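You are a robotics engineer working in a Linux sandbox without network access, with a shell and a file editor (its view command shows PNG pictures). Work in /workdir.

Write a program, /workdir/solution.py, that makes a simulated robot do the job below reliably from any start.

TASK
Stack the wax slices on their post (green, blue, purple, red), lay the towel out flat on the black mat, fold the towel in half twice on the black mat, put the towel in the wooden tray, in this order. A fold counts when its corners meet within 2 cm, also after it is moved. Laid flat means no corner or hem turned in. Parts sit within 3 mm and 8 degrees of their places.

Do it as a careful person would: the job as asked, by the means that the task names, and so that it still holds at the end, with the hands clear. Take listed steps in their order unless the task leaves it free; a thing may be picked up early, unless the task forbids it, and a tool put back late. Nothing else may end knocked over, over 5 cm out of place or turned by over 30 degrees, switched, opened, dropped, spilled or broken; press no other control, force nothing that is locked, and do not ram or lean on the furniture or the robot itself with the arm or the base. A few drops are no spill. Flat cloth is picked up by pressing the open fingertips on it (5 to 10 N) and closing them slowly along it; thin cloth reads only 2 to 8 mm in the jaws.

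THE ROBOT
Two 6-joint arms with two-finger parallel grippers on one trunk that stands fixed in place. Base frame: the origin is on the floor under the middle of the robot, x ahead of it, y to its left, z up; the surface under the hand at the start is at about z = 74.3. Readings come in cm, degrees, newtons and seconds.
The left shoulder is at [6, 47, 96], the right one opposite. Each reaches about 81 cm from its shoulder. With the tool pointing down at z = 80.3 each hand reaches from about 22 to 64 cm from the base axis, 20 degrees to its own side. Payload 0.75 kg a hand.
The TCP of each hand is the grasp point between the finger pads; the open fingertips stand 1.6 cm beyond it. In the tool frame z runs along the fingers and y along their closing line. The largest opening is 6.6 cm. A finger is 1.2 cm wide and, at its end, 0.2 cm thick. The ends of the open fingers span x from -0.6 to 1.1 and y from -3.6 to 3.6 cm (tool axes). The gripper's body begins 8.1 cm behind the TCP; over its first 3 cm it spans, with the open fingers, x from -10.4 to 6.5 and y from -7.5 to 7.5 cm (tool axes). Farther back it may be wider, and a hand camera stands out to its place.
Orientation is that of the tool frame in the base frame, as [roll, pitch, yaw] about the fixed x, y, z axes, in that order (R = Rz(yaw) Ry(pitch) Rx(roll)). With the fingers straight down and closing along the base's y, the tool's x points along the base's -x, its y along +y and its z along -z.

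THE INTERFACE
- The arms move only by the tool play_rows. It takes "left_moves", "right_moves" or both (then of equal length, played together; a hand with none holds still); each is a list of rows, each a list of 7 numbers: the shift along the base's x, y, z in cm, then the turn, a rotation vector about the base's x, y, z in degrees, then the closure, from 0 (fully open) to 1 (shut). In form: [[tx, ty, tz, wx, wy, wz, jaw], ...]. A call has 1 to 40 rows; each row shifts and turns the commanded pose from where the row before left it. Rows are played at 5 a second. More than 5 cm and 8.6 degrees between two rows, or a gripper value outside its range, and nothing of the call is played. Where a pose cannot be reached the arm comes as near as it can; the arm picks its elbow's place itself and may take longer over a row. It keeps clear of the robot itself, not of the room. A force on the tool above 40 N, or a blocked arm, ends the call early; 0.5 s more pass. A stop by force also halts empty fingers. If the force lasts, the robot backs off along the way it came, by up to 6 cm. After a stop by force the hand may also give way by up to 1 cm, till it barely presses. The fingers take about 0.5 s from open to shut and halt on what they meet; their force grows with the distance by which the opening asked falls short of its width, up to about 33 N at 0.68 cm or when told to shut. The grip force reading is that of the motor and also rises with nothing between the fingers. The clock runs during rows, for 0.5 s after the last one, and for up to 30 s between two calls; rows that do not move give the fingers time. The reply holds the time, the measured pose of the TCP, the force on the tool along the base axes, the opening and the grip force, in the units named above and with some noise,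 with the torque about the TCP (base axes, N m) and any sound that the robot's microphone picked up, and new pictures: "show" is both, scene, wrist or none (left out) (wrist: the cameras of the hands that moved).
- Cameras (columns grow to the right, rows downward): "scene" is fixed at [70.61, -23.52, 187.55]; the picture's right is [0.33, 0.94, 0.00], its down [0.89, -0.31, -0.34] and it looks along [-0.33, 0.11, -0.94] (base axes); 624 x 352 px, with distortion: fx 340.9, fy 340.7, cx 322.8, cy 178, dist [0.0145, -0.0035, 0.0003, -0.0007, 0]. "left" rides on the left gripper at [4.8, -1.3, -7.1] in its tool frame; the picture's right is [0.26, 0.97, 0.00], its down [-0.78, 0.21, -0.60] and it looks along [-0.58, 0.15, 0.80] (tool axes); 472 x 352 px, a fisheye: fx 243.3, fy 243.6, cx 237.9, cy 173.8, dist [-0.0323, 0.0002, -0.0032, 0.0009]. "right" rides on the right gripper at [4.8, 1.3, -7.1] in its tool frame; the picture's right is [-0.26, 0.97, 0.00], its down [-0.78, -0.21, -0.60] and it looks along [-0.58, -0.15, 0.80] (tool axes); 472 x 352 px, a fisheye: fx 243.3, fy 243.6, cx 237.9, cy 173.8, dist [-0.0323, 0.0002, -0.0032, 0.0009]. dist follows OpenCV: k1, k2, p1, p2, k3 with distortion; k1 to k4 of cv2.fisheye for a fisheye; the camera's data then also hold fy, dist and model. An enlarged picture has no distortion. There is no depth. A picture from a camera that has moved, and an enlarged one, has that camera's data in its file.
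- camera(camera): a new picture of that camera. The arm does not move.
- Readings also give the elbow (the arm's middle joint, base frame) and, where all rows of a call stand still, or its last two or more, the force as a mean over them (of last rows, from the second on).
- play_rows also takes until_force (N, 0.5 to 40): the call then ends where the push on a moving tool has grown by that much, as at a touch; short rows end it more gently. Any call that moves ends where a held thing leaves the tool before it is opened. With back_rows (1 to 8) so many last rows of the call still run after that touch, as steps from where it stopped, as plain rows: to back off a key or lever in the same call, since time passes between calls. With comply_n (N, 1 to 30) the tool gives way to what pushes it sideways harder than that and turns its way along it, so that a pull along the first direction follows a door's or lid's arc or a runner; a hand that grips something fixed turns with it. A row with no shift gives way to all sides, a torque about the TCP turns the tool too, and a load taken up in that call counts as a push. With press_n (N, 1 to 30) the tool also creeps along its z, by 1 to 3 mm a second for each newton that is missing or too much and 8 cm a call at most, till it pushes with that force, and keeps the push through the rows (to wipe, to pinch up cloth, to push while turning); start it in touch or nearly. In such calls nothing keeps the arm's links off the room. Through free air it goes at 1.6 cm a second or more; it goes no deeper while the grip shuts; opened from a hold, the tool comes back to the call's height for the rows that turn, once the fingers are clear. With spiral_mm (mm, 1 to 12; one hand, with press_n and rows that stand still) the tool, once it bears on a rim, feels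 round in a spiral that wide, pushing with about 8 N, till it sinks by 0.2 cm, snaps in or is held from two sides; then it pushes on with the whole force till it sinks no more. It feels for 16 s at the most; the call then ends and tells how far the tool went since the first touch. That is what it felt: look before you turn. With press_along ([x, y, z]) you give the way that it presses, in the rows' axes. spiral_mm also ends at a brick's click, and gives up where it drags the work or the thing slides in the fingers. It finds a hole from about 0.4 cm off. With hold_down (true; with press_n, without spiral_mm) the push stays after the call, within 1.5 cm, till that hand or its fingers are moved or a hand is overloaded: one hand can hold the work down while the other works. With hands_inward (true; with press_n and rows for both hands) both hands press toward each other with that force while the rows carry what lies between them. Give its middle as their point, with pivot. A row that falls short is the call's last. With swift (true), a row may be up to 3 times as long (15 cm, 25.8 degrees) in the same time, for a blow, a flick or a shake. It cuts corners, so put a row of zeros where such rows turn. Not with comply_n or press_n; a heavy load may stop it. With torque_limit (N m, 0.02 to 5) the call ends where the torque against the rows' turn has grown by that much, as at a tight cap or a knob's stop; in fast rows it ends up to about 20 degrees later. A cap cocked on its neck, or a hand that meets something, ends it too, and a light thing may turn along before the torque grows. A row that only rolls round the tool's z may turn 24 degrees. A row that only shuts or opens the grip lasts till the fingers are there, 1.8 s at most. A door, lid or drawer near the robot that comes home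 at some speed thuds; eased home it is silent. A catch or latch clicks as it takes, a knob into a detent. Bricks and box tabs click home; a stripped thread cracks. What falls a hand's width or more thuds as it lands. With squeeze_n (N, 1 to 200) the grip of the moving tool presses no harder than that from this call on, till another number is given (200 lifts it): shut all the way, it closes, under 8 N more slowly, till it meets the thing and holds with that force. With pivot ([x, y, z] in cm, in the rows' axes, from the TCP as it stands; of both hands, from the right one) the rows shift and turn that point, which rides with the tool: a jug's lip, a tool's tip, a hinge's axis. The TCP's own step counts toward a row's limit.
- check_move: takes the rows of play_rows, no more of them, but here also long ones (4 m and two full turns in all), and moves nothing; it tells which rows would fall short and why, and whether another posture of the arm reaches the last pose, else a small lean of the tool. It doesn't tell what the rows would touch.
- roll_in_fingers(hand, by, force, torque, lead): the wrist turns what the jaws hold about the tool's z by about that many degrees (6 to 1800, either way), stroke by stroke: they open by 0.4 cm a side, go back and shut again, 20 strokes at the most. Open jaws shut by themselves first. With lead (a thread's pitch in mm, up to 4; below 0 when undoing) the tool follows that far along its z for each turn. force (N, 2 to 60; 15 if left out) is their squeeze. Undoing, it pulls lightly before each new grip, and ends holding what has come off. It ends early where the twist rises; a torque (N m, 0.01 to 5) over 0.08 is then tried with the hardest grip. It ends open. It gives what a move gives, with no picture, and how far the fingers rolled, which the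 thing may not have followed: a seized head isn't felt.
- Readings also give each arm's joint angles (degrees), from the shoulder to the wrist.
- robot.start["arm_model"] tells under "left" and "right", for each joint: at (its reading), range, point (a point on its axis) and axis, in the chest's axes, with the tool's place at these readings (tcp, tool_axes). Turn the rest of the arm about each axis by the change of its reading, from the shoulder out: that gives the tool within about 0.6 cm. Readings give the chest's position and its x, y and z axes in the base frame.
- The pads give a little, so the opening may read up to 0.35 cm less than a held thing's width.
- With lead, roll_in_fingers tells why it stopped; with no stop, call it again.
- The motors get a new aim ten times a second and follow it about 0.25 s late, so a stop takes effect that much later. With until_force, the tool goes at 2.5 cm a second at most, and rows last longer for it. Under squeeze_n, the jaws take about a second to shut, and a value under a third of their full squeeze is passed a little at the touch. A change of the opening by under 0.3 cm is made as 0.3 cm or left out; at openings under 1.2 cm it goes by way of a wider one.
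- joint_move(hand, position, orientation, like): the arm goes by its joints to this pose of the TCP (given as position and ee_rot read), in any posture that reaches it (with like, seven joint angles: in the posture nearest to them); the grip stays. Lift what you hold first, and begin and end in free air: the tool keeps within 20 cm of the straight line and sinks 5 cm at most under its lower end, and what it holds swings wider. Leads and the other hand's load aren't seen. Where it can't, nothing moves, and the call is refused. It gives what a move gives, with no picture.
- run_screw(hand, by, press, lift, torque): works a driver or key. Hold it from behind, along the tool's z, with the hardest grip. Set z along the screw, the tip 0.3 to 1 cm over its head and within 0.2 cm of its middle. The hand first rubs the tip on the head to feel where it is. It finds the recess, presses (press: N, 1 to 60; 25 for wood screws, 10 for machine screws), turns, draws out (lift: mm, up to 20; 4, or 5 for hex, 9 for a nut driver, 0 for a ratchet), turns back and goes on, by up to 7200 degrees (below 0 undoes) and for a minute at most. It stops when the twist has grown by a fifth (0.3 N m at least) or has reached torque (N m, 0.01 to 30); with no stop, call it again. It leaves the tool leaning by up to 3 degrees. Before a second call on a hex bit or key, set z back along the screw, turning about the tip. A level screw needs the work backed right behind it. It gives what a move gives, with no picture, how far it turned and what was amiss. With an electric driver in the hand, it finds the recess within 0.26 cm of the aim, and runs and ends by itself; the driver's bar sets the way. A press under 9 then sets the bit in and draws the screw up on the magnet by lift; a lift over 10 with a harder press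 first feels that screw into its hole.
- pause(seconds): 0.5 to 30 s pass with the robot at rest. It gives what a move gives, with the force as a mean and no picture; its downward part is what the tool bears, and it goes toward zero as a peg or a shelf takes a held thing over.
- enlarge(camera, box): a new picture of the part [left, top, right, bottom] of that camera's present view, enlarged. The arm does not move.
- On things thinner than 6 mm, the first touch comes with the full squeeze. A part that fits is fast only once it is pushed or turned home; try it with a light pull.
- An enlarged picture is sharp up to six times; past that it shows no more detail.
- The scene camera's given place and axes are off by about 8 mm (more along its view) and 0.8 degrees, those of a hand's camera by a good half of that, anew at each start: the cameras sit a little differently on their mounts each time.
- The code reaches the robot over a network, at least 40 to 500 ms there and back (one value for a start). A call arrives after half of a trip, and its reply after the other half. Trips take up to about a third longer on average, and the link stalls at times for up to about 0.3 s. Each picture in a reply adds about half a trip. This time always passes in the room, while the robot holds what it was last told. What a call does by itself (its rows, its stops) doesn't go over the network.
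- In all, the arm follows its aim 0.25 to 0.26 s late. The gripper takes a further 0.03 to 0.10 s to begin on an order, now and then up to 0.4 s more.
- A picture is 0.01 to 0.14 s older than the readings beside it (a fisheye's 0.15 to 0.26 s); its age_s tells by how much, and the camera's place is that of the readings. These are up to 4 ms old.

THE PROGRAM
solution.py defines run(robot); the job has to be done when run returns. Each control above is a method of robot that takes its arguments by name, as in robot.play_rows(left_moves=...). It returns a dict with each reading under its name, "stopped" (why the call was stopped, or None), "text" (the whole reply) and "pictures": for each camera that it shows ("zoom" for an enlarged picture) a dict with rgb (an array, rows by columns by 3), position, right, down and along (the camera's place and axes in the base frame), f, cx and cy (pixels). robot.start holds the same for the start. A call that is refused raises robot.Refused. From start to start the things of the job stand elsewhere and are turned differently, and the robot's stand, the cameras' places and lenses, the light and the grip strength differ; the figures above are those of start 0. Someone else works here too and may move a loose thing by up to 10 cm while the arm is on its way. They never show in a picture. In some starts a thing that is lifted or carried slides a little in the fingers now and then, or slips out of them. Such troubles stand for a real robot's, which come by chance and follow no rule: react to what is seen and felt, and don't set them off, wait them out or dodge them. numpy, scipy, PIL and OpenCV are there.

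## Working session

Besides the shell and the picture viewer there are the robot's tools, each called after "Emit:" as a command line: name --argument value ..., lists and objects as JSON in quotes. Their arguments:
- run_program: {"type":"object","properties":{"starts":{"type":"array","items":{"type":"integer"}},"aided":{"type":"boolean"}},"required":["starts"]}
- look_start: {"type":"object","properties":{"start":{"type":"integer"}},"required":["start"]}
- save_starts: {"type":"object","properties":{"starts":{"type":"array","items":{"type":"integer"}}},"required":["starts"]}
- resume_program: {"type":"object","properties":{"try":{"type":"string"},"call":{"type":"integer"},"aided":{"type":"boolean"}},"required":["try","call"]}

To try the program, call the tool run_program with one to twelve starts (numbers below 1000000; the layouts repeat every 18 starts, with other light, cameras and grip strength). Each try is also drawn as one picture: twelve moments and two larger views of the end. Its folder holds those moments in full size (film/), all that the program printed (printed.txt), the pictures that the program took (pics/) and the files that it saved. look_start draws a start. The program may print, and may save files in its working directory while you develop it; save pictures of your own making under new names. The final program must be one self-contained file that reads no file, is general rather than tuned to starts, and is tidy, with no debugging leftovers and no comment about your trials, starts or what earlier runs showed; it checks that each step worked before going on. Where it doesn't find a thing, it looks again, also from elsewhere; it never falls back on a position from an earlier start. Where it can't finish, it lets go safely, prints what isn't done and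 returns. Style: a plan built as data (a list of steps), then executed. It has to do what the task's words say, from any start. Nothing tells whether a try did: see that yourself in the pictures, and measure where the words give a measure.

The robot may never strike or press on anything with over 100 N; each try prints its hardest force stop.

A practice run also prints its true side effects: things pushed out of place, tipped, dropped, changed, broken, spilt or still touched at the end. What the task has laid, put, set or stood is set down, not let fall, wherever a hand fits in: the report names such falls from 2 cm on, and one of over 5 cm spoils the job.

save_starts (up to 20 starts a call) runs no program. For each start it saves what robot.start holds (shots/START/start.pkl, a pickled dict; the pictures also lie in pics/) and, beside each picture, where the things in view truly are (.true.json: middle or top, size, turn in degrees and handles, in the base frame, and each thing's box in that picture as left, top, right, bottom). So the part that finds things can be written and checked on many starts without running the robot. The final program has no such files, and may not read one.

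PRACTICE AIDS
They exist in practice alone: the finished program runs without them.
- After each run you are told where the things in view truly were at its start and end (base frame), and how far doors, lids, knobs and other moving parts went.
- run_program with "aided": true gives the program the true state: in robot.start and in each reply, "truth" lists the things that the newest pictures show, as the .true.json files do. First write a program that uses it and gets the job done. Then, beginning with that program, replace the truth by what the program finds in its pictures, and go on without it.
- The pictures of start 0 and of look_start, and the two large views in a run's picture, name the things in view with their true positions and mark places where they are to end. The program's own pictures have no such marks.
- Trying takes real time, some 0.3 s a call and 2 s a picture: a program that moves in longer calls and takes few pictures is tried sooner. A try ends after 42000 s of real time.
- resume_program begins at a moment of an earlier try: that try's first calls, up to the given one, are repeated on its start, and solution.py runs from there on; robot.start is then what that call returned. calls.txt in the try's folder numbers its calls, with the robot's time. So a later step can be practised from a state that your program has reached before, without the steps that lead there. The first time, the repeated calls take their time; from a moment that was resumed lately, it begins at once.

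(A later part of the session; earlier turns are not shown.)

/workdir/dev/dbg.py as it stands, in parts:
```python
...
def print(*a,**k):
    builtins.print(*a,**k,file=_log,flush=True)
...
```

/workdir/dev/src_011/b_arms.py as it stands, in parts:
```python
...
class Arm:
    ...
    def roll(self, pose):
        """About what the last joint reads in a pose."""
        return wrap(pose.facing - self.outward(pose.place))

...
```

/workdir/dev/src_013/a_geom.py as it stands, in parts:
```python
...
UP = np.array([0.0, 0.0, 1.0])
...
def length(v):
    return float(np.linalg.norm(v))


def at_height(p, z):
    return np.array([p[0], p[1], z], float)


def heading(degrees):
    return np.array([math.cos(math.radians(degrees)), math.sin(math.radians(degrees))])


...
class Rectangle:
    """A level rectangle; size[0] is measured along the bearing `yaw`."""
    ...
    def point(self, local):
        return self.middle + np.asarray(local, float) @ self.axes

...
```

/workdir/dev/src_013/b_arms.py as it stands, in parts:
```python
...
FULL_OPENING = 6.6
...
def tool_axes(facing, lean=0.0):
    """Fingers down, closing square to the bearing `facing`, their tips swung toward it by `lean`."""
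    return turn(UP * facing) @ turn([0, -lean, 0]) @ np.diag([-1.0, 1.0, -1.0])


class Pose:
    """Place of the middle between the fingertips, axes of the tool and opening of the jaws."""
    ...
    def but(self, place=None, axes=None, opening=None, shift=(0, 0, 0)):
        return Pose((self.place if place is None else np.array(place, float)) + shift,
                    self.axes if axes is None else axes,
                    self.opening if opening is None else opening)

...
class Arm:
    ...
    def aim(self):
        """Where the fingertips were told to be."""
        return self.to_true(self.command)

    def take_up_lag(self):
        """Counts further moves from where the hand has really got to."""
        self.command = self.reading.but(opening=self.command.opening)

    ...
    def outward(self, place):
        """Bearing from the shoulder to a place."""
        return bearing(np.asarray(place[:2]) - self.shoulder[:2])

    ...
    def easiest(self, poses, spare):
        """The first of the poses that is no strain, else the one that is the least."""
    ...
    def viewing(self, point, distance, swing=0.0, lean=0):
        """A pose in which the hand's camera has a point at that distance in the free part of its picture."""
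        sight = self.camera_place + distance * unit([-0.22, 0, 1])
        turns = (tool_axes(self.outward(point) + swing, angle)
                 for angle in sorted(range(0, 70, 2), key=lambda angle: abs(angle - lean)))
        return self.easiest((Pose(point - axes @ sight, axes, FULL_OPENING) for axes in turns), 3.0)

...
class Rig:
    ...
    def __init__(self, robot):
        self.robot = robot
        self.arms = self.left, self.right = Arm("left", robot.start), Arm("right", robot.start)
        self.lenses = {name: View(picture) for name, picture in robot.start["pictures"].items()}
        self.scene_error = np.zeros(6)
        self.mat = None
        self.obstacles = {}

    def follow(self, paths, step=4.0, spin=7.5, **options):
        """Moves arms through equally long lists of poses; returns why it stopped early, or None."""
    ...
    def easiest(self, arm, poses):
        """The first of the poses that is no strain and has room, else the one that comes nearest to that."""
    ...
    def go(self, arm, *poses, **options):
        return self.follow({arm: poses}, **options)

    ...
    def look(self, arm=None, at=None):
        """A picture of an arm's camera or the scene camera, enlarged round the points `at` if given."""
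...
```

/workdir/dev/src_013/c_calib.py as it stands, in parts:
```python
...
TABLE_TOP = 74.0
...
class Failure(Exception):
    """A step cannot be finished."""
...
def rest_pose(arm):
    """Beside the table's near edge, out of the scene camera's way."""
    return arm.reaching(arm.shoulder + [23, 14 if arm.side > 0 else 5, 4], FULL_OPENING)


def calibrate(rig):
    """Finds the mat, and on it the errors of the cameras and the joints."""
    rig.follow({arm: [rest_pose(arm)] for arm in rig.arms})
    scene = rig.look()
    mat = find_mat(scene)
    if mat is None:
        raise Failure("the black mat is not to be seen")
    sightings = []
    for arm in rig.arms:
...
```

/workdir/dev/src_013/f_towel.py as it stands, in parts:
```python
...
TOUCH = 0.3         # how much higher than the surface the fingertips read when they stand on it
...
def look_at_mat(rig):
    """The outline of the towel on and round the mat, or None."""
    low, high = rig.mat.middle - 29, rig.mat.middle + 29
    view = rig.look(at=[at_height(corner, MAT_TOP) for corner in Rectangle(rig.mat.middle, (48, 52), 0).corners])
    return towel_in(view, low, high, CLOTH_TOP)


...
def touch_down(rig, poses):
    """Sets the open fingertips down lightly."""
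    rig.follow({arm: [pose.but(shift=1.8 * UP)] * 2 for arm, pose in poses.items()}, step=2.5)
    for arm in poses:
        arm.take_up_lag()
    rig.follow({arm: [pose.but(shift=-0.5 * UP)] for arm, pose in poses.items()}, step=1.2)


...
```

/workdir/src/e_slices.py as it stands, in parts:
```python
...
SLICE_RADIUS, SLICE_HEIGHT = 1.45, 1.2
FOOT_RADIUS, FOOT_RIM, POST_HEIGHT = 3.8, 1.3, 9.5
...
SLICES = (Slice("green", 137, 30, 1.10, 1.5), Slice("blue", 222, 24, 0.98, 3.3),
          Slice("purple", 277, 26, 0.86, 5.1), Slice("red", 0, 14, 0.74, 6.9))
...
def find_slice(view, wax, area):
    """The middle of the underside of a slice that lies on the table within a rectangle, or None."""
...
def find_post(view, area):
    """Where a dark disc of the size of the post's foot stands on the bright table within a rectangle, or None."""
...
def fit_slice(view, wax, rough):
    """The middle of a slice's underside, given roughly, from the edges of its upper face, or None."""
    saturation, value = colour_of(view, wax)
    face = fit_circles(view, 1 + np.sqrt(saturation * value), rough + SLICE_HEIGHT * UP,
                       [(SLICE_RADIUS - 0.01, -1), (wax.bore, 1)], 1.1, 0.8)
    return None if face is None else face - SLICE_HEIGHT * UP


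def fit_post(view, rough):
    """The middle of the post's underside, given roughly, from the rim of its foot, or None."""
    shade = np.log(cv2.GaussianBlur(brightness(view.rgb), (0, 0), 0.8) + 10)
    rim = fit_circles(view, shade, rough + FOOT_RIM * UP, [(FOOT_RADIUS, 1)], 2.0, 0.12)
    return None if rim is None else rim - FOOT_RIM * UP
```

```bash
cd /workdir; cat src/f_towel.py; cat dev/e10.py
```

```text
# ---------------------------------------------------------------- handling cloth

TOUCH = 0.3         # how much higher than the surface the fingertips read when they stand on it

# how far inside the border the inner finger lands, opening, tilt toward the cloth, push (N),
# and how far the hand slides inward for each centimetre that a finger closes
Style = namedtuple("Style", "bite opening tilt press slide")
ONE_LAYER = (Style(2.9, 4.0, 5, 8, 0.9), Style(3.6, 5.2, 10, 10, 0.9), Style(4.8, 6.4, 5, 8, 0.5))
TWO_LAYERS = (Style(2.8, 4.0, 12, 8, 1.0), Style(3.0, 4.6, 12, 10, 1.0))
FOUR_LAYERS = (Style(4.0, 6.2, 30, 4, 1.0), Style(4.6, 6.6, 24, 7, 1.0))


def holds_cloth(arm):
    return arm.command.opening == 0 and 0.06 < arm.reading.opening


def park(rig, arms=None):
    """Takes the hands up and out of the scene camera's way."""
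    rig.follow({arm: [arm.aim.but(place=at_height(arm.aim.place, max(arm.aim.place[2], 89))), rest_pose(arm)]
                for arm in arms or rig.arms if length(arm.aim.place - rest_pose(arm).place) > 2}, step=4.5)


def look_at_mat(rig):
    """The outline of the towel on and round the mat, or None."""
    low, high = rig.mat.middle - 29, rig.mat.middle + 29
    view = rig.look(at=[at_height(corner, MAT_TOP) for corner in Rectangle(rig.mat.middle, (48, 52), 0).corners])
    return towel_in(view, low, high, CLOTH_TOP)


class Pinch:
    """A pinch of the cloth at a spot of its border; pose is None where the arm cannot make it."""

    def __init__(self, rig, arm, spot, inward, facing, styles=ONE_LAYER, at_corner=True):
        self.rig, self.arm, self.spot, self.inward, self.facing = rig, arm, spot, inward, facing
        self.styles, self.at_corner = styles, at_corner
        self.plan(styles[0])

    def plan(self, style):
        """Chooses the pose, best one that closes straight inward and faces as wished."""
        self.style, self.cost, self.pose = style, math.inf, None
        half = style.opening / 2 * heading(style.tilt)
        for skew, way in itertools.product(sorted(range(-60, 61, 10), key=abs)[:13 if self.at_corner else 3], (-90, 90)):
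            along = heading(bearing(self.inward) + skew)
            cost = (skew / 45) ** 2 + (wrap(bearing(along) + way - self.facing) / 150) ** 2
            if cost >= self.cost:
                continue
            place = at_height(self.spot + style.bite * unit(self.inward + 0.6 * along) - half[0] * along,
                              MAT_TOP + TOUCH + max(half[1], 0.25))
            poses = (Pose(place, tool_axes(bearing(along) + way, lean), style.opening).tipped(along, style.tilt)
                     for lean in sorted(range(-20, 43, 2), key=abs))
            pose = self.arm.easiest(poses, 2.5)
            cost += 2 * (1 + pose.axes[2, 2])
            if (cost < self.cost and self.arm.strain(pose) == 0
                    and min(self.rig.clearance(pose.backed(d)) for d in (0, 4, 8)) > 1.5):
                self.cost, self.pose, self.along = cost, pose, along

    def correct(self, view):
        """Moves the pinch to where the hand's camera sees the spot; tells whether it is still there."""
        towel = towel_in(view, self.spot - 8, self.spot + 8, CLOTH_TOP, 0.08, 2.7)
        spot = towel and (towel.corner_like if self.at_corner else towel.edge_like)(self.spot, self.inward, 2.5)
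        print("CORRECT", self.arm.name, self.spot, spot)
        if spot is not None:
            self.spot, self.pose = spot, self.pose.but(shift=at_height(spot - self.spot, 0))
        return spot is not None or bool(towel and towel.edge_like(self.spot, self.inward, 2.0) is not None)


def hover(rig, poses, height=8.0):
    """Brings the hands to rest over their poses, coming from above; tells whether they got there."""
    stopped = rig.follow({arm: [pose.backed(height).but(shift=lift * UP) for lift in (5, 0, 0)]
                          for arm, pose in poses.items()}, step=4.5)
    for arm in poses:
        arm.take_up_lag()
    return not stopped


def touch_down(rig, poses):
    """Sets the open fingertips down lightly."""
    rig.follow({arm: [pose.but(shift=1.8 * UP)] * 2 for arm, pose in poses.items()}, step=2.5)
    for arm in poses:
        arm.take_up_lag()
    rig.follow({arm: [pose.but(shift=-0.5 * UP)] for arm, pose in poses.items()}, step=1.2)


def closing(pose, slide):
    """Poses that shut the jaws slowly; the lower finger keeps its height and the hand slides as given."""
    openings = [pose.opening] * 2 + [*np.linspace(pose.opening, 1.3, 7)[1:], 0, 0, 0]
    way = at_height(slide, -abs(pose.axes[2, 1]))
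    return [pose.but(opening=opening, shift=(pose.opening - opening) / 2 * way) for opening in openings]


def shut_and_lift(rig, slides, press):
    """Shuts the fingers on the cloth and lifts it a little; returns where the hands shut."""
    rig.follow({arm: closing(arm.aim, slide) for arm, slide in slides.items()},
               press_n=press, press_along=[0, 0, -1], squeeze_n=200)
    places = {arm: arm.pose.place[:2] for arm in slides}
    rig.follow({arm: [arm.aim.but(shift=4.5 * UP)] for arm in slides}, step=1.5)
    for arm in slides:
        arm.take_up_lag()
    return places


def pick(rig, *pinches):
    """Makes the pinches, in their next style where one misses; tells whether all hold."""
    for attempt, style in enumerate(pinches[0].styles):
        for pinch in pinches:
            pinch.plan(style)
        if not (all(pinch.pose for pinch in pinches) and hover(rig, {pinch.arm: pinch.pose for pinch in pinches})
                and all(pinch.correct(rig.look(pinch.arm)) for pinch in pinches)):
            return False
        touch_down(rig, {pinch.arm: pinch.pose for pinch in pinches})
        for pinch in pinches:
            pinch.hold = pinch.arm.pose.place[:2] + style.opening / 2 * heading(style.tilt)[0] * pinch.along
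        places = shut_and_lift(rig, {pinch.arm: style.slide * heading(style.tilt)[0] * pinch.along for pinch in pinches}, style.press)
        for pinch in pinches:
            print("HOLD", attempt, pinch.arm.name, pinch.hold - pinch.spot, places[pinch.arm] - pinch.spot, pinch.arm.reading.opening)
        pinches = [pinch for pinch in pinches if not holds_cloth(pinch.arm)]
        if not pinches:
            return True
    return False


def release_pose(rig, arm, place, facing, inward, best_tilt=28):
    """The pose at a place in which held cloth best leans outward, so that its border falls that way."""
    def drawback(angles):
        swing, lean, tilt = angles
        return (swing / 25) ** 2 + (lean / 25) ** 2 + ((best_tilt - tilt) / 20) ** 2

    choices = itertools.product((-24, -12, 0, 12, 24), range(-40, 41, 8), range(best_tilt, -36, -7))
    poses = (Pose(place, tool_axes(facing + swing, lean), 0).tipped(inward, tilt)
             for swing, lean, tilt in sorted(choices, key=drawback))
    return rig.easiest(arm, poses)


def set_down(rig, poses, widest=FULL_OPENING):
    """Lowers held cloth onto the poses and lets go; the lower finger keeps its height as it opens."""
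    for arm in poses:
        arm.take_up_lag()
    rig.follow({arm: [pose, pose] for arm, pose in poses.items()}, step=1.3)
    paths = {arm: [pose.but(opening=opening, shift=(0.5 + opening / 2 * abs(pose.axes[2, 1])) * UP)
                   for opening in (*np.linspace(1.8, widest, 4), widest)] for arm, pose in poses.items()}
    rig.follow({arm: [*path, path[-1].backed(3), path[-1].backed(4).but(shift=5 * UP)]
                for arm, path in paths.items()}, step=2)


def let_go(rig):
    """Lowers what the hands hold to the table and opens them."""
    for arm in rig.arms:
        if holds_cloth(arm):
            rig.go(arm, arm.reaching(at_height(arm.pose.place, CLOTH_TOP + 3), 0, arm.pose.facing, most=45), step=3)
    rig.follow({arm: [arm.aim.but(opening=FULL_OPENING)] * 2 for arm in rig.arms})
    park(rig)


# ---------------------------------------------------------------- laying the towel flat

def near_edge(rig):
    return rig.mat.middle[0] - MAT_SIZE[0] / 2


def middle_line(rig):
    """The y, as nearly between the arms as can be, on which the towel's length fits on the mat."""
    return np.clip(-10, rig.mat.middle[1] - 2.2, rig.mat.middle[1] + 2.2)


def pick_from_heap(rig, attempt):
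    """Pinches the towel with one hand where it lies bunched, near its border."""
    heap = towel_in(rig.look(), (10, -70), (100, 90), 76.5, 0.4)
    if heap is None:
        raise Failure("the towel is not to be seen")
    arm = rig.left if heap.box.middle[1] > 0 else rig.right
    rig.go(arm, *[arm.viewing(at_height(heap.box.middle, 76.5), 36)] * 4, step=4.5)
    heap = towel_in(rig.look(arm), heap.box.middle - 28, heap.box.middle + 28, 76.5, 0.2)
    if heap is None:
        return
    inner = Rectangle(heap.box.middle, np.maximum(heap.box.size - 6.5 - 1.5 * (attempt % 4), 0.5), heap.box.yaw)
    wish = min(inner.corners, key=lambda corner: length(corner - arm.shoulder[:2]))
    spots = sorted((wish + step for step in itertools.product(range(-16, 17), repeat=2)),
                   key=lambda spot: length(spot - wish) + 10 * max(2.6 - heap.depth(spot), 0))
    pose = rig.easiest(arm, (arm.reaching(at_height(spot, CLOTH_TOP), 3.8, bearing(inner.middle - wish), most=30)
                             for spot in spots[:150]))
    if hover(rig, {arm: pose}):
        touch_down(rig, {arm: pose})
        shut_and_lift(rig, {arm: np.zeros(2)}, 7)


def trail(rig, arm):
    """Lets the towel hang from one hand and draws it over the mat; returns the way it was drawn, or None."""
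    here, near = arm.pose.place, near_edge(rig)
    start = np.array([near + 7, -arm.side * 17 + 0.3 * rig.mat.middle[1], MAT_TOP + 45])
    end = np.array([near + 21, arm.side * 17 + 0.6 * rig.mat.middle[1], MAT_TOP + 15])
    way = [arm.reaching(at_height(here, max(here[2], 98)), 0, lean=20), arm.reaching(at_height(here, 126), 0, lean=50),
           arm.reaching([min(here[0], near + 26), rig.mat.middle[1] / 2, 125], 0, lean=50),
           *[arm.reaching(start, 0, lean=40)] * 3, arm.reaching(end, 0, lean=20)]
    return None if rig.go(arm, *way, step=3.8) else unit((end - start)[:2])


def pick_tail(rig, holder, arm):
    """Pinches the end of the towel that trails behind the holding hand; tells whether both hands hold."""
    park(rig, [arm])
    drawn = trail(rig, holder)
    towel = drawn is not None and look_at_mat(rig)
    if not towel or not towel.corners:
        return False
    pinches = {corner: Pinch(rig, arm, corner.place, corner.inward, -arm.side * 20) for corner in towel.corners}
    tail = min(pinches, key=lambda corner: pinches[corner].cost + corner.place @ drawn - 5 * corner.neatness)
    return pick(rig, pinches[tail]) and holds_cloth(holder)


def pair_merit(a, b):
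    """How likely two tips are the ends of one of the towel's edges, best of a long one."""
    span, way = length(b.place - a.place), unit(b.place - a.place)
    merit = 1.2 * math.exp(-((span - TOWEL_LENGTH + 1) / 6) ** 2) + span / 100
    for corner, toward in ((a, way), (b, -way)):
        off = min(abs(wrap(bearing(edge) - bearing(toward))) for edge in corner.edges)
        merit += corner.neatness * (0.6 + math.exp(-(off / 22) ** 2)) + (150 - corner.angle) / 300
    return merit


def choose_pair(rig, towel):
    """Pinch poses for both hands at the two most promising tips of the towel, or None."""
    best, choice = -math.inf, None
    for a in towel.corners:
        for b in towel.corners:
            across = a.place - b.place
            if length(across) < 20 or abs(wrap(bearing(across) - 90)) > 100 or pair_merit(a, b) < best:
                continue
            pinches = [Pinch(rig, arm, corner.place, corner.inward, bearing(across) - 90 - arm.side * 80)
                       for arm, corner in zip(rig.arms, (a, b))]
            merit = pair_merit(a, b) - 0.12 * sum(pinch.cost for pinch in pinches)
            if merit > best:
                best, choice = merit, pinches
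    return choice


def abreast(rig, waypoints):
    """Paths of both hands through (x, height over the mat, distance between the hands, turn toward each other)."""
    return {arm: [arm.reaching([x, middle_line(rig) + arm.side * span / 2, MAT_TOP + height], 0, -arm.side * facing,
                               lean=min(height, 20)) for x, height, span, facing in waypoints] for arm in rig.arms}


def hand_span(rig):
    return length(rig.left.pose.place - rig.right.pose.place)


def stretch(rig):
    """Holds the towel up between both hands and draws it taut; tells whether they hold it well apart."""
    near, span = near_edge(rig), max(hand_span(rig) - 4, 17)
    x = np.clip((rig.left.pose.place[0] + rig.right.pose.place[0]) / 2, near + 6, near + 18)
    paths = abreast(rig, [(x, 30, span - 1, 80), (near + 5, 35, span - 1, 80), (near + 5, 35, span + 1, 80)])
    if rig.follow({arm: [arm.aim.but(shift=5 * UP), *path] for arm, path in paths.items()}):
        return False
    rig.follow(abreast(rig, [(near + 5, 35, 43, 80)]), step=0.5, until_force=6)
    print("TAUT", hand_span(rig))
    return all(map(holds_cloth, rig.arms)) and hand_span(rig) > TOWEL_WIDTH + 0.5


def lay(rig):
    """Drags the towel that hangs between the hands over the table's edge onto the mat."""
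    near, span = near_edge(rig), min(hand_span(rig) - 0.5, 37)
    end = near + TOWEL_WIDTH + 1.2
    if not rig.follow(abreast(rig, [(near - 6, 31, span, 80), (near - 6, 28, span, 80), (near + 7, 19, span, 75),
                                    (end - 7, 7, span, 55), (end - 1.5, 3, span, 45)]), step=3):
        set_down(rig, {arm: release_pose(rig, arm, pose.place, pose.facing, heading(-arm.side * 135))
                       for arm, (pose,) in abreast(rig, [(end, 1.1, span, 45)]).items()})


def lies_flat(rig, towel):
    """Whether the outline is the whole towel's, with four square corners, all on the mat."""
    corners = [corner for corner in towel.corners if corner.neatness > 0.2]
    print("FLAT?", towel.box.size, towel.box.yaw, towel.area, [(c.place, round(c.neatness, 2)) for c in towel.corners])
    return (len(corners) == 4 and towel.area > 0.935 * TOWEL_LENGTH * TOWEL_WIDTH and abs(towel.box.yaw) > 75
            and rig.mat.outside(towel.points).max() < 0)


def lay_flat(rig):
    """Takes the towel up by ever better tips and lays it down again till it lies flat."""
    better, pair_missed, heap_picks = rig.left, False, itertools.count()
    for _ in range(36):
        holding = [arm for arm in rig.arms if holds_cloth(arm)]
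        if len(holding) == 2:
            if stretch(rig):
                lay(rig)
            elif all(map(holds_cloth, rig.arms)):
                other = rig.other(better)
                rig.go(other, *[other.aim.but(opening=FULL_OPENING)] * 3)
        elif holding:
            better = rig.other(holding[0])
            if not pick_tail(rig, holding[0], better):
                let_go(rig)
        else:
            park(rig)
            towel = look_at_mat(rig)
            if towel and lies_flat(rig, towel):
                return towel
            spread = towel and towel.area > 400 and rig.mat.outside(towel.box.middle) < 0
            pair = spread and not pair_missed and choose_pair(rig, towel)
            pair_missed = pair and not pick(rig, *pair)
            if not pair:
                pick_from_heap(rig, next(heap_picks))
    raise Failure("the towel does not lie flat")


# ---------------------------------------------------------------- folding

def own_corners(towel):
    """The tips at the corners of a rectangular outline along y: far right, far left, near left, near right."""
    box = Rectangle(towel.box.middle, towel.box.size, 90 + wrap(towel.box.yaw - 90, 180))
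    return [min(towel.corners, key=lambda tip: length(tip.place - corner)) for corner in box.corners]


def mirrored(offset, inward, onto):
    """What becomes of an offset from a corner when the corner is turned over onto another."""
    return length(offset) * heading(bearing(onto) + bearing(inward) - bearing(offset))


def first_fold(rig, towel):
    far_right, far_left, near_left, near_right = own_corners(towel)
    targets = {Pinch(rig, arm, a.place, a.inward, -arm.side * 45): b
               for arm, a, b in ((rig.left, far_left, near_left), (rig.right, far_right, near_right))}
    if not all(pinch.pose for pinch in targets) or not pick(rig, *targets):
        return False
    span = hand_span(rig)

    def goals(places):
        left, right = (place + 0.9 * mirrored(pinch.hold - pinch.spot, pinch.inward, target.inward)
                       for place, (pinch, target) in zip(places, targets.items()))
        right = left + unit(right - left) * min(length(right - left) - 1.0, span - 0.3)
        poses = {}
        for place, (pinch, target) in zip((left, right), targets.items()):
            inward = mirrored(pinch.along, pinch.inward, target.inward)
            facing = bearing(inward) + bearing(pinch.along) - pinch.pose.facing
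            poses[pinch.arm] = release_pose(rig, pinch.arm, at_height(place, MAT_TOP + 1.6), facing, inward)
        return poses

    places = [target.place + [0.6, 0] for target in targets.values()]
    rig.follow({arm: [Leg(arm, arm.aim, goal).at(part).but(shift=height * UP)
                      for part, height in ((0.2, 4), (0.5, 8), (0.75, 5.5), (0.88, 2.5), (0.88, 2.5))]
                for arm, goal in goals(places).items()}, step=2)
    for i, (pinch, target) in enumerate(targets.items()):
        below = towel_in(rig.look(pinch.arm), target.place - 8, target.place + 8, CLOTH_TOP, 0.08, 2.2)
        seen = below and below.corner_like(target.place, target.inward, 2.0)
        print("TARGET", target.place, seen)
        if seen is not None:
            places[i] = seen
    set_down(rig, goals(places))
    return True


def second_fold(rig, towel):
    """Takes both layers of the strip's right end by their middle and lays them on its left end."""
    arm = rig.right
    far_right, far_left, near_left, near_right = (corner.place for corner in own_corners(towel))
    start, goal = (far_right + near_right) / 2, (far_left + near_left) / 2
    way = unit(goal - start)
    pinch = Pinch(rig, arm, start, way, 0, TWO_LAYERS, at_corner=False)
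    if not pick(rig, pinch):
        return False
    rig.look(arm)
    if not 0.35 < arm.reading.opening < 0.56:
        set_down(rig, {arm: release_pose(rig, arm, at_height(pinch.hold - 0.5 * way, MAT_TOP + 1.3), pinch.pose.facing, way)})
        return False
    upright = Pose(pinch.pose.place, tool_axes(pinch.pose.facing, 8), 0)
    drag = next(d for d in range(30) if not arm.strain(upright.but(place=at_height(goal - (2 + d) * way, MAT_TOP + 2.3))))
    print("DRAG", drag)
    if drag:
        rig.go(arm, arm.aim.but(place=at_height(start - (drag - 4.5) * way, MAT_TOP + 5.5)), step=2)
        towel = look_at_mat(rig)
        goal = np.mean([min((c.place for c in towel.corners), key=lambda p: length(p - corner + drag * way))
                        for corner in (far_left, near_left)], 0)
    rig.go(arm, *[upright.but(place=at_height(goal - back * way, MAT_TOP + height))
                  for back, height in ((27, 9.5), (18, 12), (11, 9), (7, 5.5), (7, 5.5))], step=2)
    below = towel_in(rig.look(arm), goal - 10, goal + 10, CLOTH_TOP, 0.08, 2.2)
    seen = below and below.edge_like(goal, -way, 2.5)
    print("TARGET", goal, seen)
    goal = (goal if seen is None else seen) + 0.8 * mirrored(pinch.hold - pinch.spot, way, -way)
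    set_down(rig, {arm: release_pose(rig, arm, at_height(goal, MAT_TOP + 2.3), pinch.pose.facing, -way, 14)})
    return True


def put_in_tray(rig, towel):
    """Drags the folded towel by its closed end over the rim, so that its layers keep their places."""
    arm = rig.right
    tray = tray_in(rig.look(), rig.mat).box
    print("TRAY", tray.middle, tray.size, tray.yaw)
    rig.go(arm, *[arm.viewing(at_height(tray.middle, TRAY_RIM), 36)] * 4)
    tray = tray_in(rig.look(arm), rig.mat).box
    print("TRAY", tray.middle, tray.size, tray.yaw)
    far_right, far_left, near_left, near_right = (corner.place for corner in own_corners(towel))
    closed, loose = (far_right + near_right) / 2, (far_left + near_left) / 2
    pinch = Pinch(rig, arm, closed, unit(loose - closed), 0, FOUR_LAYERS, at_corner=False)
    if not pick(rig, pinch):
        return False
    rig.look(arm)
    way = heading(tray.yaw - 90)
    start = arm.pose.place[:2]
    end = tray.point([np.clip(tray.local(start)[0], -2, 2), 0]) + 6.6 * way
    lead = length(end - start)
    guides = np.array([start, start - 0.15 * lead * pinch.along, end - 0.6 * lead * way, end])
    track = np.array([[(1 - t) ** 3, 3 * t * (1 - t) ** 2, 3 * t * t * (1 - t), t ** 3] for t in np.linspace(0, 1, 12)]) @ guides
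    poses = [Pose(at_height(place, TRAY_RIM + 2.6), tool_axes(bearing(ahead) + 90), 0).tipped(-unit(ahead), pinch.style.tilt)
             for place, ahead in zip(track, np.gradient(track, axis=0))]
    rig.go(arm, *poses[1:7], step=1.8)
    rig.look(arm)
    rig.go(arm, *poses[7:], step=1.8)
    rig.look(arm)
    set_down(rig, {arm: poses[-1].but(place=at_height(end, TRAY_FLOOR + 1.6))}, 4.6)
    return True
def stacks():
    c=np.array(TRUTH['towel']['own_corners']); return c
def inspect(rig,spots):
    for swing,lean,d in ((-28,20,30),(28,20,30)):
        rig.follow({a:[a.viewing(at_height(p,75.3),d,swing,lean)]*3 for a,p in spots.items()},step=4.5)
        for a,p in spots.items(): rig.look(a,at=[at_height(p[:2]+[i,j],z) for i in (-6,6) for j in (-6,6) for z in (74.3,77)])
def cloth(rig):
    towel=lay_flat(rig)
    c=stacks(); order=np.argsort(c[:,0]); A,D=sorted(order[:2],key=lambda j:-c[j,1]); B,C=sorted(order[2:],key=lambda j:-c[j,1])
    print('ABCD',A,B,C,D)
    for step in (first_fold,second_fold,put_in_tray):
        print('STEP',step.__name__)
        for _ in range(3):
            if step(rig,towel): break
            let_go(rig); towel=look_at_mat(rig)
        else: return
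        park(rig); towel=look_at_mat(rig) if step!=put_in_tray else rig.look(); c=stacks()
        print('OFFSETS',step.__name__,'B-A',c[B]-c[A],'C-D',c[C]-c[D],'D-A',c[D]-c[A],'max %.1f'%max(length((p-q)[:2]) for p in c for q in c))
        inspect(rig,{rig.left:c[A],rig.right:c[D]} if step==first_fold else {(rig.left if c[A,1]>0 else rig.right):c[A]})
        park(rig)
def run(robot):
    robot=Spy(robot); rig=Rig(robot)
    calibrate(rig); print('mat')
    rig.obstacles['post']=np.array([at_height(TRUTH['stepped ring post']['centre'],z) for z in (76,78,80,82,83.5)])
    try: cloth(rig)
    except Failure as f: builtins.print(f); return
```

```bash
cd /workdir/dev; cat lib.py show2.py t_seat.py sum.py; cat mock.py; ls ../runs | tr '\n' ' '
```

```text
import glob,pickle,sys,os
for _f in sorted(glob.glob('/workdir/src/*.py')): exec(compile(open(_f).read(),_f,'exec'))
from mont import mont
np.set_printoptions(precision=2,suppress=True,linewidth=170)
def records(run,kind):
    out=[]
    with open(run+'/rec.pkl','rb') as f:
        while True:
            try: r=pickle.load(f)
            except Exception: break
            if r['kind']!=kind: continue
            if kind=='view':
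                v=View.__new__(View); v.__dict__=r['view']; v.rgb=np.ascontiguousarray(cv2.imdecode(v.rgb,1)[...,::-1]); r['view']=v
                if r['pose']: r['pose']=Pose(**r['pose'])
            out.append(r)
    return out
def runs(n): return sorted(glob.glob(f'/workdir/runs/{int(n):03d}_*'),key=lambda s:int(''.join(c for c in s.split('start')[-1].split('_')[0] if c.isdigit()) or 0))
def tag(img,text):
    img=np.ascontiguousarray(img[...,::-1]); cv2.putText(img,text,(3,20),0,.7,(255,0,255),2); return img
from lib import *
# show2.py batch cols width start:a-b start:a,b ...
F=[]; w=int(sys.argv[3])
for t in sys.argv[4:]:
    s,v=t.split(':'); V=records(f'/workdir/runs/{int(sys.argv[1]):03d}_start{s}','view')
    ns=[n for p in v.split(',') for n in range(int(p.split('-')[0]),int(p.split('-')[-1])+1)]
    for x in V:
        if x['n'] in ns: im=x['view'].rgb; k=min(w/im.shape[1],.75*w/im.shape[0]); F.append(tag(cv2.resize(im,None,fx=k,fy=k,interpolation=cv2.INTER_AREA),f"{s}:{x['n']}"))
mont(F,'/workdir/dev/m.png',int(sys.argv[2]))
from lib import *
import re
for r in runs(14):
    V={x['n']:x for x in records(r,'view')}; out=[]
    for l in open(r+'/log.txt').read().split('\n'):
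        if m:=re.search(r' view (\d+)',l): n=int(m[1])
        if l.startswith('END'):
            w=[w for w in SLICES if w.colour==l.split()[1]][0]; x=V[n]; v=x['view']
            f=fit_post(v,np.array(x['truth']['stepped ring post']['centre'])-[0,0,4.7])
            if f is None: out.append('nopost'); continue
            o=[]
            for h in (w.seat,w.seat+1.8):
                s=fit_slice(v,w,f+h*UP)
                if s is not None:
                    d=s+1.2*UP-v.position; z=v.position[2]+d[2]*length((f-v.position)[:2])/length(d[:2])-1.2-f[2]
                    o.append(f'{s[2]-f[2]-w.seat:.2f}/{z-w.seat:.2f}')
                else: o.append('-')
            out.append(o)
    print(r[-7:],*out)
from lib import *
import re
for r in runs(sys.argv[1]):
    if len(sys.argv)>2 and r.split('start')[-1] not in sys.argv[2].split(','): continue
    L=open(r+'/log.txt').read().split('\n'); out=[]; pend={}
    for l in L:
        m=re.match(r'  #(\d+) t=\S+ rt=\d+ (\w) .* op (\S+) gf (\S+)',l)
        if m:
            if m[2] in pend: out.append(f"{pend.pop(m[2])}>{m[3]}")
            if 'press_n' in l: pend[m[2]]=f"#{m[1]}{m[2]}:{m[3]}/{float(m[4]):.0f}"
            if 'left the tool' in l and 'press_n' not in l and f'({dict(l="left",r="right")[m[2]]} hand' in l: out.append(f'LOST#{m[1]}{m[2]}')
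            if 'out of reach' in l: out.append(f'REACH#{m[1]}')
        elif l.startswith('TAUT'): out.append(f'T{float(l.split()[1]):.0f}')
        elif l.startswith(('STEP','mat')): out.append('| '+l)
    print(r.split('start')[-1],*out)
# kinematic dry run of solution.py: checks code paths, row limits and reach
import sys,os,pickle,json,numpy as np,cv2
os.makedirs('/tmp/mock',exist_ok=True); os.chdir('/tmp/mock'); sys.path.insert(0,'/workdir')
import solution as S
from scipy.spatial.transform import Rotation as R
class Robot:
    class Refused(Exception): pass
    def __init__(s,n):
        s.start=pickle.load(open(f'/workdir/shots/{n}/start.pkl','rb')); s.T=json.load(open(f'/workdir/shots/{n}/pics/000_scene.true.json'))['things']
        s.start['truth']=s.T; s.r=dict(s.start); s.mat=S.Rectangle([o for o in s.T if o['name']=='black mat'][0]['top'],(44,45),0); s.state=0; s.n=n; s.told=set()
        s.arms={a:S.Arm(a,s.start) for a in ('left','right')}
    def towel(s):
        n=s.mat.middle[0]-22;y=np.clip(-10,s.mat.middle[1]-2.2,s.mat.middle[1]+2.2); Q=lambda x,dy,a,b:S.Rectangle((n+x,y+dy),(a,b),0).corners
        return [S.Rectangle(s.mat.middle+[10,38],(19,19),5).corners,[[n+10,y-12],[n+16,y-10],[n+22,y+15],[n+9,y-5]],[[n+28,y-20],[n+28,y+20],[n+7,y+5]],Q(16,0,28,35.5),Q(9,0,14,35.5),Q(9,-8,14,35.5),Q(9,0,14,18)][min(s.state,6)]
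    def play_rows(s,**k):
        s.r['stopped']=None
        for i in range(40):
            for a,row in [(a,k[a+'_moves'][i]) for a in ('left','right') if len(k.get(a+'_moves',[]))>i]:
                assert np.linalg.norm(row[:3])<=5*(3 if k.get('swift') else 1) and np.linalg.norm(row[3:6])<=8.6*(3 if k.get('swift') else 1),row
                if k.get('until_force') and np.linalg.norm(np.subtract(s.r['left_position'],s.r['right_position']))>33: s.r['stopped']='touch'; break
                s.r[a+'_position']=np.add(s.r[a+'_position'],row[:3]); s.r[a+'_ee_rot']=(R.from_rotvec(row[3:6],degrees=True)*R.from_euler('xyz',s.r[a+'_ee_rot'],degrees=True)).as_euler('xyz',degrees=True)
                o=max(6.6*(1-row[6]),.4)
                if o==.4<s.r[a+'_opening'] and (a=='right' or s.state==0): s.state+=1
                if o>.4==s.r[a+'_opening'] and s.state==5: s.state+=1
                s.r[a+'_opening']=o; A=s.arms[a]; A.update(s.r); p=A.reading
                if (A.spare_reach(p)<0 or abs(S.wrap(p.facing-A.outward(p.place)))>168) and (s.state,a) not in s.told: s.told.add((s.state,a)); print('REACH',s.n,s.state,a,p.place,round(p.facing),round(A.spare_reach(p),1))
        s.r['time_s']=round(s.r['time_s']+.8+.2*len(k.get('left_moves') or k['right_moves']),1)
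        return dict(s.r)
    def camera(s,camera,box=None):
        p=dict(s.start['pictures'][camera])
        if camera!='scene':
            A=s.arms[camera]; v=A.camera_at(S.View(p),A.reading); p.update(position=v.position,right=v.axes[:,0],down=v.axes[:,1],along=v.axes[:,2])
        if box:
            h,w=p['rgb'].shape[:2]; z=min(w/(box[2]-box[0]),h/(box[3]-box[1])); p.update(f=p['f']*z,fy=p['f']*z,cx=w/2+z*(p['cx']-(box[0]+box[2])/2),cy=h/2+z*(p['cy']-(box[1]+box[3])/2))
        v=S.View(p); im=np.full_like(p['rgb'],150); t=[o for o in s.T if 'tray' in o['name']][0]
        for P,c,z in ((s.mat.corners,(50,50,50),74.3),(S.Rectangle(t['top'],(25,21),t['yaw']+90).corners,(180,140,88),76.4),(s.towel(),(200,160,55),74.7)):
            cv2.fillPoly(im,[np.int32(v.project([S.at_height(q,z) for q in P])*16)],c,cv2.LINE_AA,4)
        c=np.array([S.at_height(q,74.6) for q in s.towel()]); c=c[[0,0,3,3]] if s.state>3 else c
        p['rgb']=im; return dict(pictures={'zoom' if box else camera:p},truth=[dict(name="towel",own_corners=c.round(1).tolist())])
    enlarge=camera
for n in map(int,sys.argv[1:]):
    r=Robot(n)
    def cal(rig): rig.mat=r.mat; rig.follow({a:[S.rest_pose(a)] for a in rig.arms})
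    S.calibrate=cal; S.run(r); print(n,'done',r.state,r.r['time_s'])
002_start0 003_start0 004_start0 004_start3 004_start8 005_start0 005_start1 005_start10 005_start11 005_start2 005_start3 005_start4 005_start5 005_start6 005_start7 005_start8 005_start9 006_start0 006_start12 006_start13 006_start8 007_start0 007_start1 007_start11 007_start16 007_start2 007_start3 007_start4 007_start5 007_start6 007_start7 007_start8 007_start9 008_start16 009_start0 009_start1 009_start11 009_start13 009_start16 009_start2 009_start3 009_start4 009_start5 009_start6 009_start7 009_start8 010_start0 010_start1 010_start11 010_start13 010_start16 010_start2 010_start3 010_start4 010_start6 010_start7 010_start8 010_start9 011_start0 011_start1 011_start10 011_start11 011_start14 011_start16 011_start2 011_start3 011_start5 011_start6 011_start7 011_start8 012_start0 012_start1 012_start10 012_start11 012_start14 012_start16 012_start2 012_start3 012_start5 012_start6 012_start7 012_start8 013_start0 013_start1 013_start11 013_start13 013_start16 013_start2 013_start3 013_start4 013_start6 013_start7 013_start8 013_start9 014_start0 014_start1 014_start10 014_start13 014_start17 014_start2 014_start3 014_start6 014_start7 014_start8 
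```

View /workdir/start0/pics/000_scene.png

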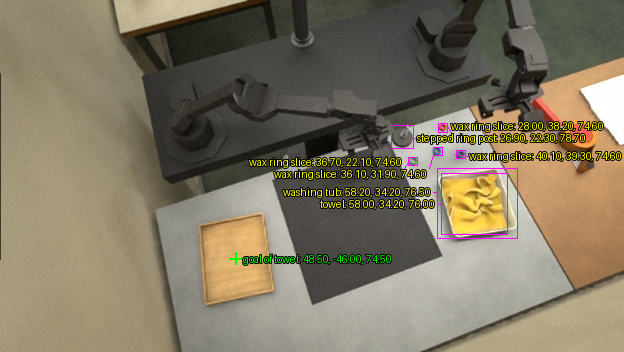

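```bash
cd /workdir; cp -r src dev/src_014
cat >> src/a_geom.py <<'EOF'

    def border(self, z):
        """Points along the rectangle's sides at a height."""
        return np.array([at_height(a + part * (b - a), z) for a, b in zip(self.corners, np.roll(self.corners, 1, 0))
                         for part in np.arange(12) / 12])


def box_round(point, radius, height=0.0):
    """The corners of an upright box that stands on a point."""
    return [point + corner for corner in itertools.product((-radius, radius), (-radius, radius), (0, height))]


def circle_round(point, radius):
    return np.array([point + at_height(radius * heading(angle), 0) for angle in range(0, 360, 30)])
EOF
python3 - <<'EOF'
import re
f=open('/workdir/src/f_towel.py').read()
# move park and hover next to rest_pose
a=f.index('def park('); b=f.index('def look_at_mat(')
f=f[:a]+f[b:]
a=f.index('def hover('); b=f.index('def touch_down(')
hover=f[a:b]; f=f[:a]+f[b:]
open('/workdir/src/f_towel.py','w').write(f)
c=open('/workdir/src/c_calib.py').read()
park='''def park(rig, arms=None):
    """Takes the hands up and out of the scene camera's way; their jaws stay as they are."""
    rig.follow({arm: [arm.aim.but(place=at_height(arm.aim.place, max(arm.aim.place[2], 89))),
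                      rest_pose(arm).but(opening=arm.aim.opening)]
                for arm in arms or rig.arms if length(arm.aim.place - rest_pose(arm).place) > 2}, step=4.5)


'''
c=c.replace('def calibrate(rig):',park+hover+'def calibrate(rig):')
open('/workdir/src/c_calib.py','w').write(c)
b=open('/workdir/src/b_arms.py').read()
b=b.replace("        self.mat = None\n","        self.mat = self.post = None\n")
open('/workdir/src/b_arms.py','w').write(b)
EOF
cat >> src/e_slices.py <<'EOF'


# ---------------------------------------------------------------- stacking the slices

def side_of_mat(rig):
    """The table between the mat and the left arm's far side."""
    return Rectangle(rig.mat.middle + [-7, 38], (38, 52), 0)


def side_views(rig):
    """Pictures of the table beside the mat: from above, then from the hand at several places."""
    area, arm = side_of_mat(rig), rig.left
    park(rig)
    yield rig.look(at=area.border(TABLE_TOP))
    for spot in ((-6, 0), (-6, 14), (-6, -14), (8, 8), (8, -10)):
        pose = arm.viewing(at_height(area.point(spot), TABLE_TOP), 32).but(opening=arm.aim.opening)
        rig.go(arm, pose, pose, pose)
        yield rig.look(arm)


def note_post(rig, place):
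    rig.post = at_height(place, TABLE_TOP)
    rig.obstacles["post"] = np.vstack([circle_round(rig.post + FOOT_RIM * UP, FOOT_RADIUS),
                                       rig.post + np.outer(np.linspace(2, POST_HEIGHT, 5), UP)])


def look_for_post(rig, views):
    """Finds the post in the first of the pictures that shows it."""
    for view in views:
        place = find_post(view, side_of_mat(rig))
        if place is not None:
            return note_post(rig, place)
    raise Failure("the post is not to be seen")


def look_for_slice(rig, wax):
    """Where a slice is; the other slices and the tub round the towel are noted as obstacles."""
    area = side_of_mat(rig)
    for view in side_views(rig):
        places = {other: find_slice(view, other, area) for other in SLICES[SLICES.index(wax):]}
        place = places.pop(wax)
        if place is not None:
            rig.obstacles["slices"] = np.reshape([circle_round(other + UP, SLICE_RADIUS)
                                                  for other in places.values() if other is not None], (-1, 3))
            return place
    raise Failure(f"the {wax.colour} slice is not to be seen")


def take_slice(rig, wax, place):
    """Grips a slice, following it with the hand's camera on the way down; tells whether the hand holds it."""
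    arm = rig.left
    pose = rig.easiest(arm, (Pose(place + TOUCH * UP, tool_axes(arm.outward(place) + swing), 5.2)
                             for swing in sorted(range(-135, 136, 15), key=abs)))
    hover(rig, {arm: pose}, max(TABLE_TOP + POST_HEIGHT - place[2], 4))
    seen = find_slice(rig.look(arm), wax, Rectangle(place, (5, 5), 0), place[2])
    for height in (2.2, 0, 0):
        if seen is None or (height == 0 and length(seen + TOUCH * UP - arm.pose.place) < 0.7):
            break
        place = at_height(seen, place[2])
        rig.go(arm, *[pose.but(place=place + (TOUCH + height) * UP)] * 2, step=2.5)
        arm.take_up_lag()
        seen = fit_slice(rig.look(arm, at=box_round(place + UP / 2, 3.2)), wax, place)
        print("PRE", wax.colour, height, seen, arm.pose.place)
    if seen is None:
        return False
    rig.go(arm, *[arm.aim.but(opening=0)] * 2, squeeze_n=18)
    return holds_slice(arm)


def holds_slice(arm):
    return arm.command.opening == 0 and arm.reading.opening > 0.8 * SLICE_HEIGHT


def offset_from_post(rig, wax):
    """From the post's underside to that of the held slice, as the hand's camera sees both, or None."""
    held = rig.left.pose.place - 0.1 * UP
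    view = rig.look(rig.left, at=box_round(held + UP / 2, 2.0) + box_round(rig.post + UP, FOOT_RADIUS + 0.8))
    under, post = fit_slice(view, wax, held), fit_post(view, rig.post)
    print("SEE", wax.colour, under, post, None if under is None or post is None else under - post)
    if post is not None:
        note_post(rig, post)
    return None if under is None or post is None else under - post


def shift_slice(rig, wax, offset, height, **options):
    """Moves the held slice from a seen offset to the post's axis at a height; returns the offset seen then."""
    arm = rig.left
    arm.take_up_lag()
    goal = Pose(arm.pose.place - offset + height * UP, tool_axes(arm.outward(rig.post)), 0)
    rig.go(arm, goal, goal, **options)
    arm.take_up_lag()
    return offset_from_post(rig, wax)


def line_up(rig, wax):
    """Brings the held slice just over the post's tip; returns its offset, or None."""
    arm = rig.left
    over = Pose(rig.post + (POST_HEIGHT + 4) * UP, tool_axes(arm.outward(rig.post)), 0)
    rig.go(arm, arm.aim.but(shift=2 * UP), arm.aim.but(place=at_height(arm.aim.place, over.place[2])), *[over] * 3, step=3)
    offset = offset_from_post(rig, wax) if holds_slice(arm) else None
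    for _ in range(6):
        if offset is None or (length(offset[:2]) < 0.13 and offset[2] < POST_HEIGHT + 2):
            break
        offset = shift_slice(rig, wax, offset, POST_HEIGHT + 1.1, step=1.5)
    return offset


def slide_down(rig, wax, offset):
    """Lowers the held slice along the post, rocking it off the shoulders that catch it; tells whether it is home."""
    arm, caught = rig.left, 0
    while offset is not None and offset[2] > wax.seat + 0.5 and caught < 5:
        height = max(offset[2] - 2.2, wax.seat - 0.5)
        offset = shift_slice(rig, wax, offset, height, step=0.5, until_force=9)
        if offset is not None and offset[2] > max(height + 0.8, wax.seat + 0.5):
            caught += 1
            rocking = [arm.aim.but(shift=at_height(0.45 * heading(angle), 0)) for angle in (0, 180, 0, 90, 270, 90)]
            rig.go(arm, *rocking, arm.aim, step=0.3, press_n=3)
            offset = offset_from_post(rig, wax)
    return offset is not None and offset[2] <= wax.seat + 0.5


def release_slice(rig):
    arm = rig.left
    arm.take_up_lag()
    free = arm.aim.but(opening=4.6, shift=0.3 * UP)
    rig.go(arm, arm.aim.but(shift=0.2 * UP), free, free, free,
           free.but(place=at_height(free.place, TABLE_TOP + POST_HEIGHT + 3.5)), step=3)


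def seat_of(rig, wax):
    """How high a slice sits on the post, or None if it is not seen there."""
    arm = rig.left
    for swing, lean in ((0, 12), (40, 6), (-40, 18)):
        facing = arm.outward(rig.post) + swing
        place = at_height(rig.post[:2] - lean / 5 * heading(facing), TABLE_TOP + POST_HEIGHT + 3.5)
        rig.go(arm, *[Pose(place, tool_axes(facing, lean), FULL_OPENING)] * 3)
        view = rig.look(arm, at=box_round(rig.post, FOOT_RADIUS + 0.6, POST_HEIGHT))
        post = fit_post(view, rig.post)
        for height in np.arange(wax.seat, POST_HEIGHT, 1.8) if post is not None else ():
            under = fit_slice(view, wax, post + height * UP)
            print("SEAT", wax.colour, height, None if under is None else under - post)
            if under is not None and length((under - post)[:2]) < 0.7:
                return under[2] - post[2]
    return None


def stack(rig, wax):
    """Takes a slice from the table, or from where it got stuck on the post, to its step."""
    arm = rig.left
    place = look_for_slice(rig, wax)
    if length(place - rig.post) < FOOT_RADIUS + 1:
        height = seat_of(rig, wax)
        place = place if height is None else rig.post + (height + TOUCH) * UP
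    if not take_slice(rig, wax, place):
        return False
    for _ in range(4):
        offset = line_up(rig, wax)
        if slide_down(rig, wax, offset):
            release_slice(rig)
            return True
        if not holds_slice(arm):
            return False
        if offset is None:
            look_for_post(rig, side_views(rig))
    put_slice_aside(rig, place)
    return False


def is_stacked(rig, wax):
    height = seat_of(rig, wax)
    return height is not None and height < wax.seat + 0.6
EOF
```

```text
(no output)
```

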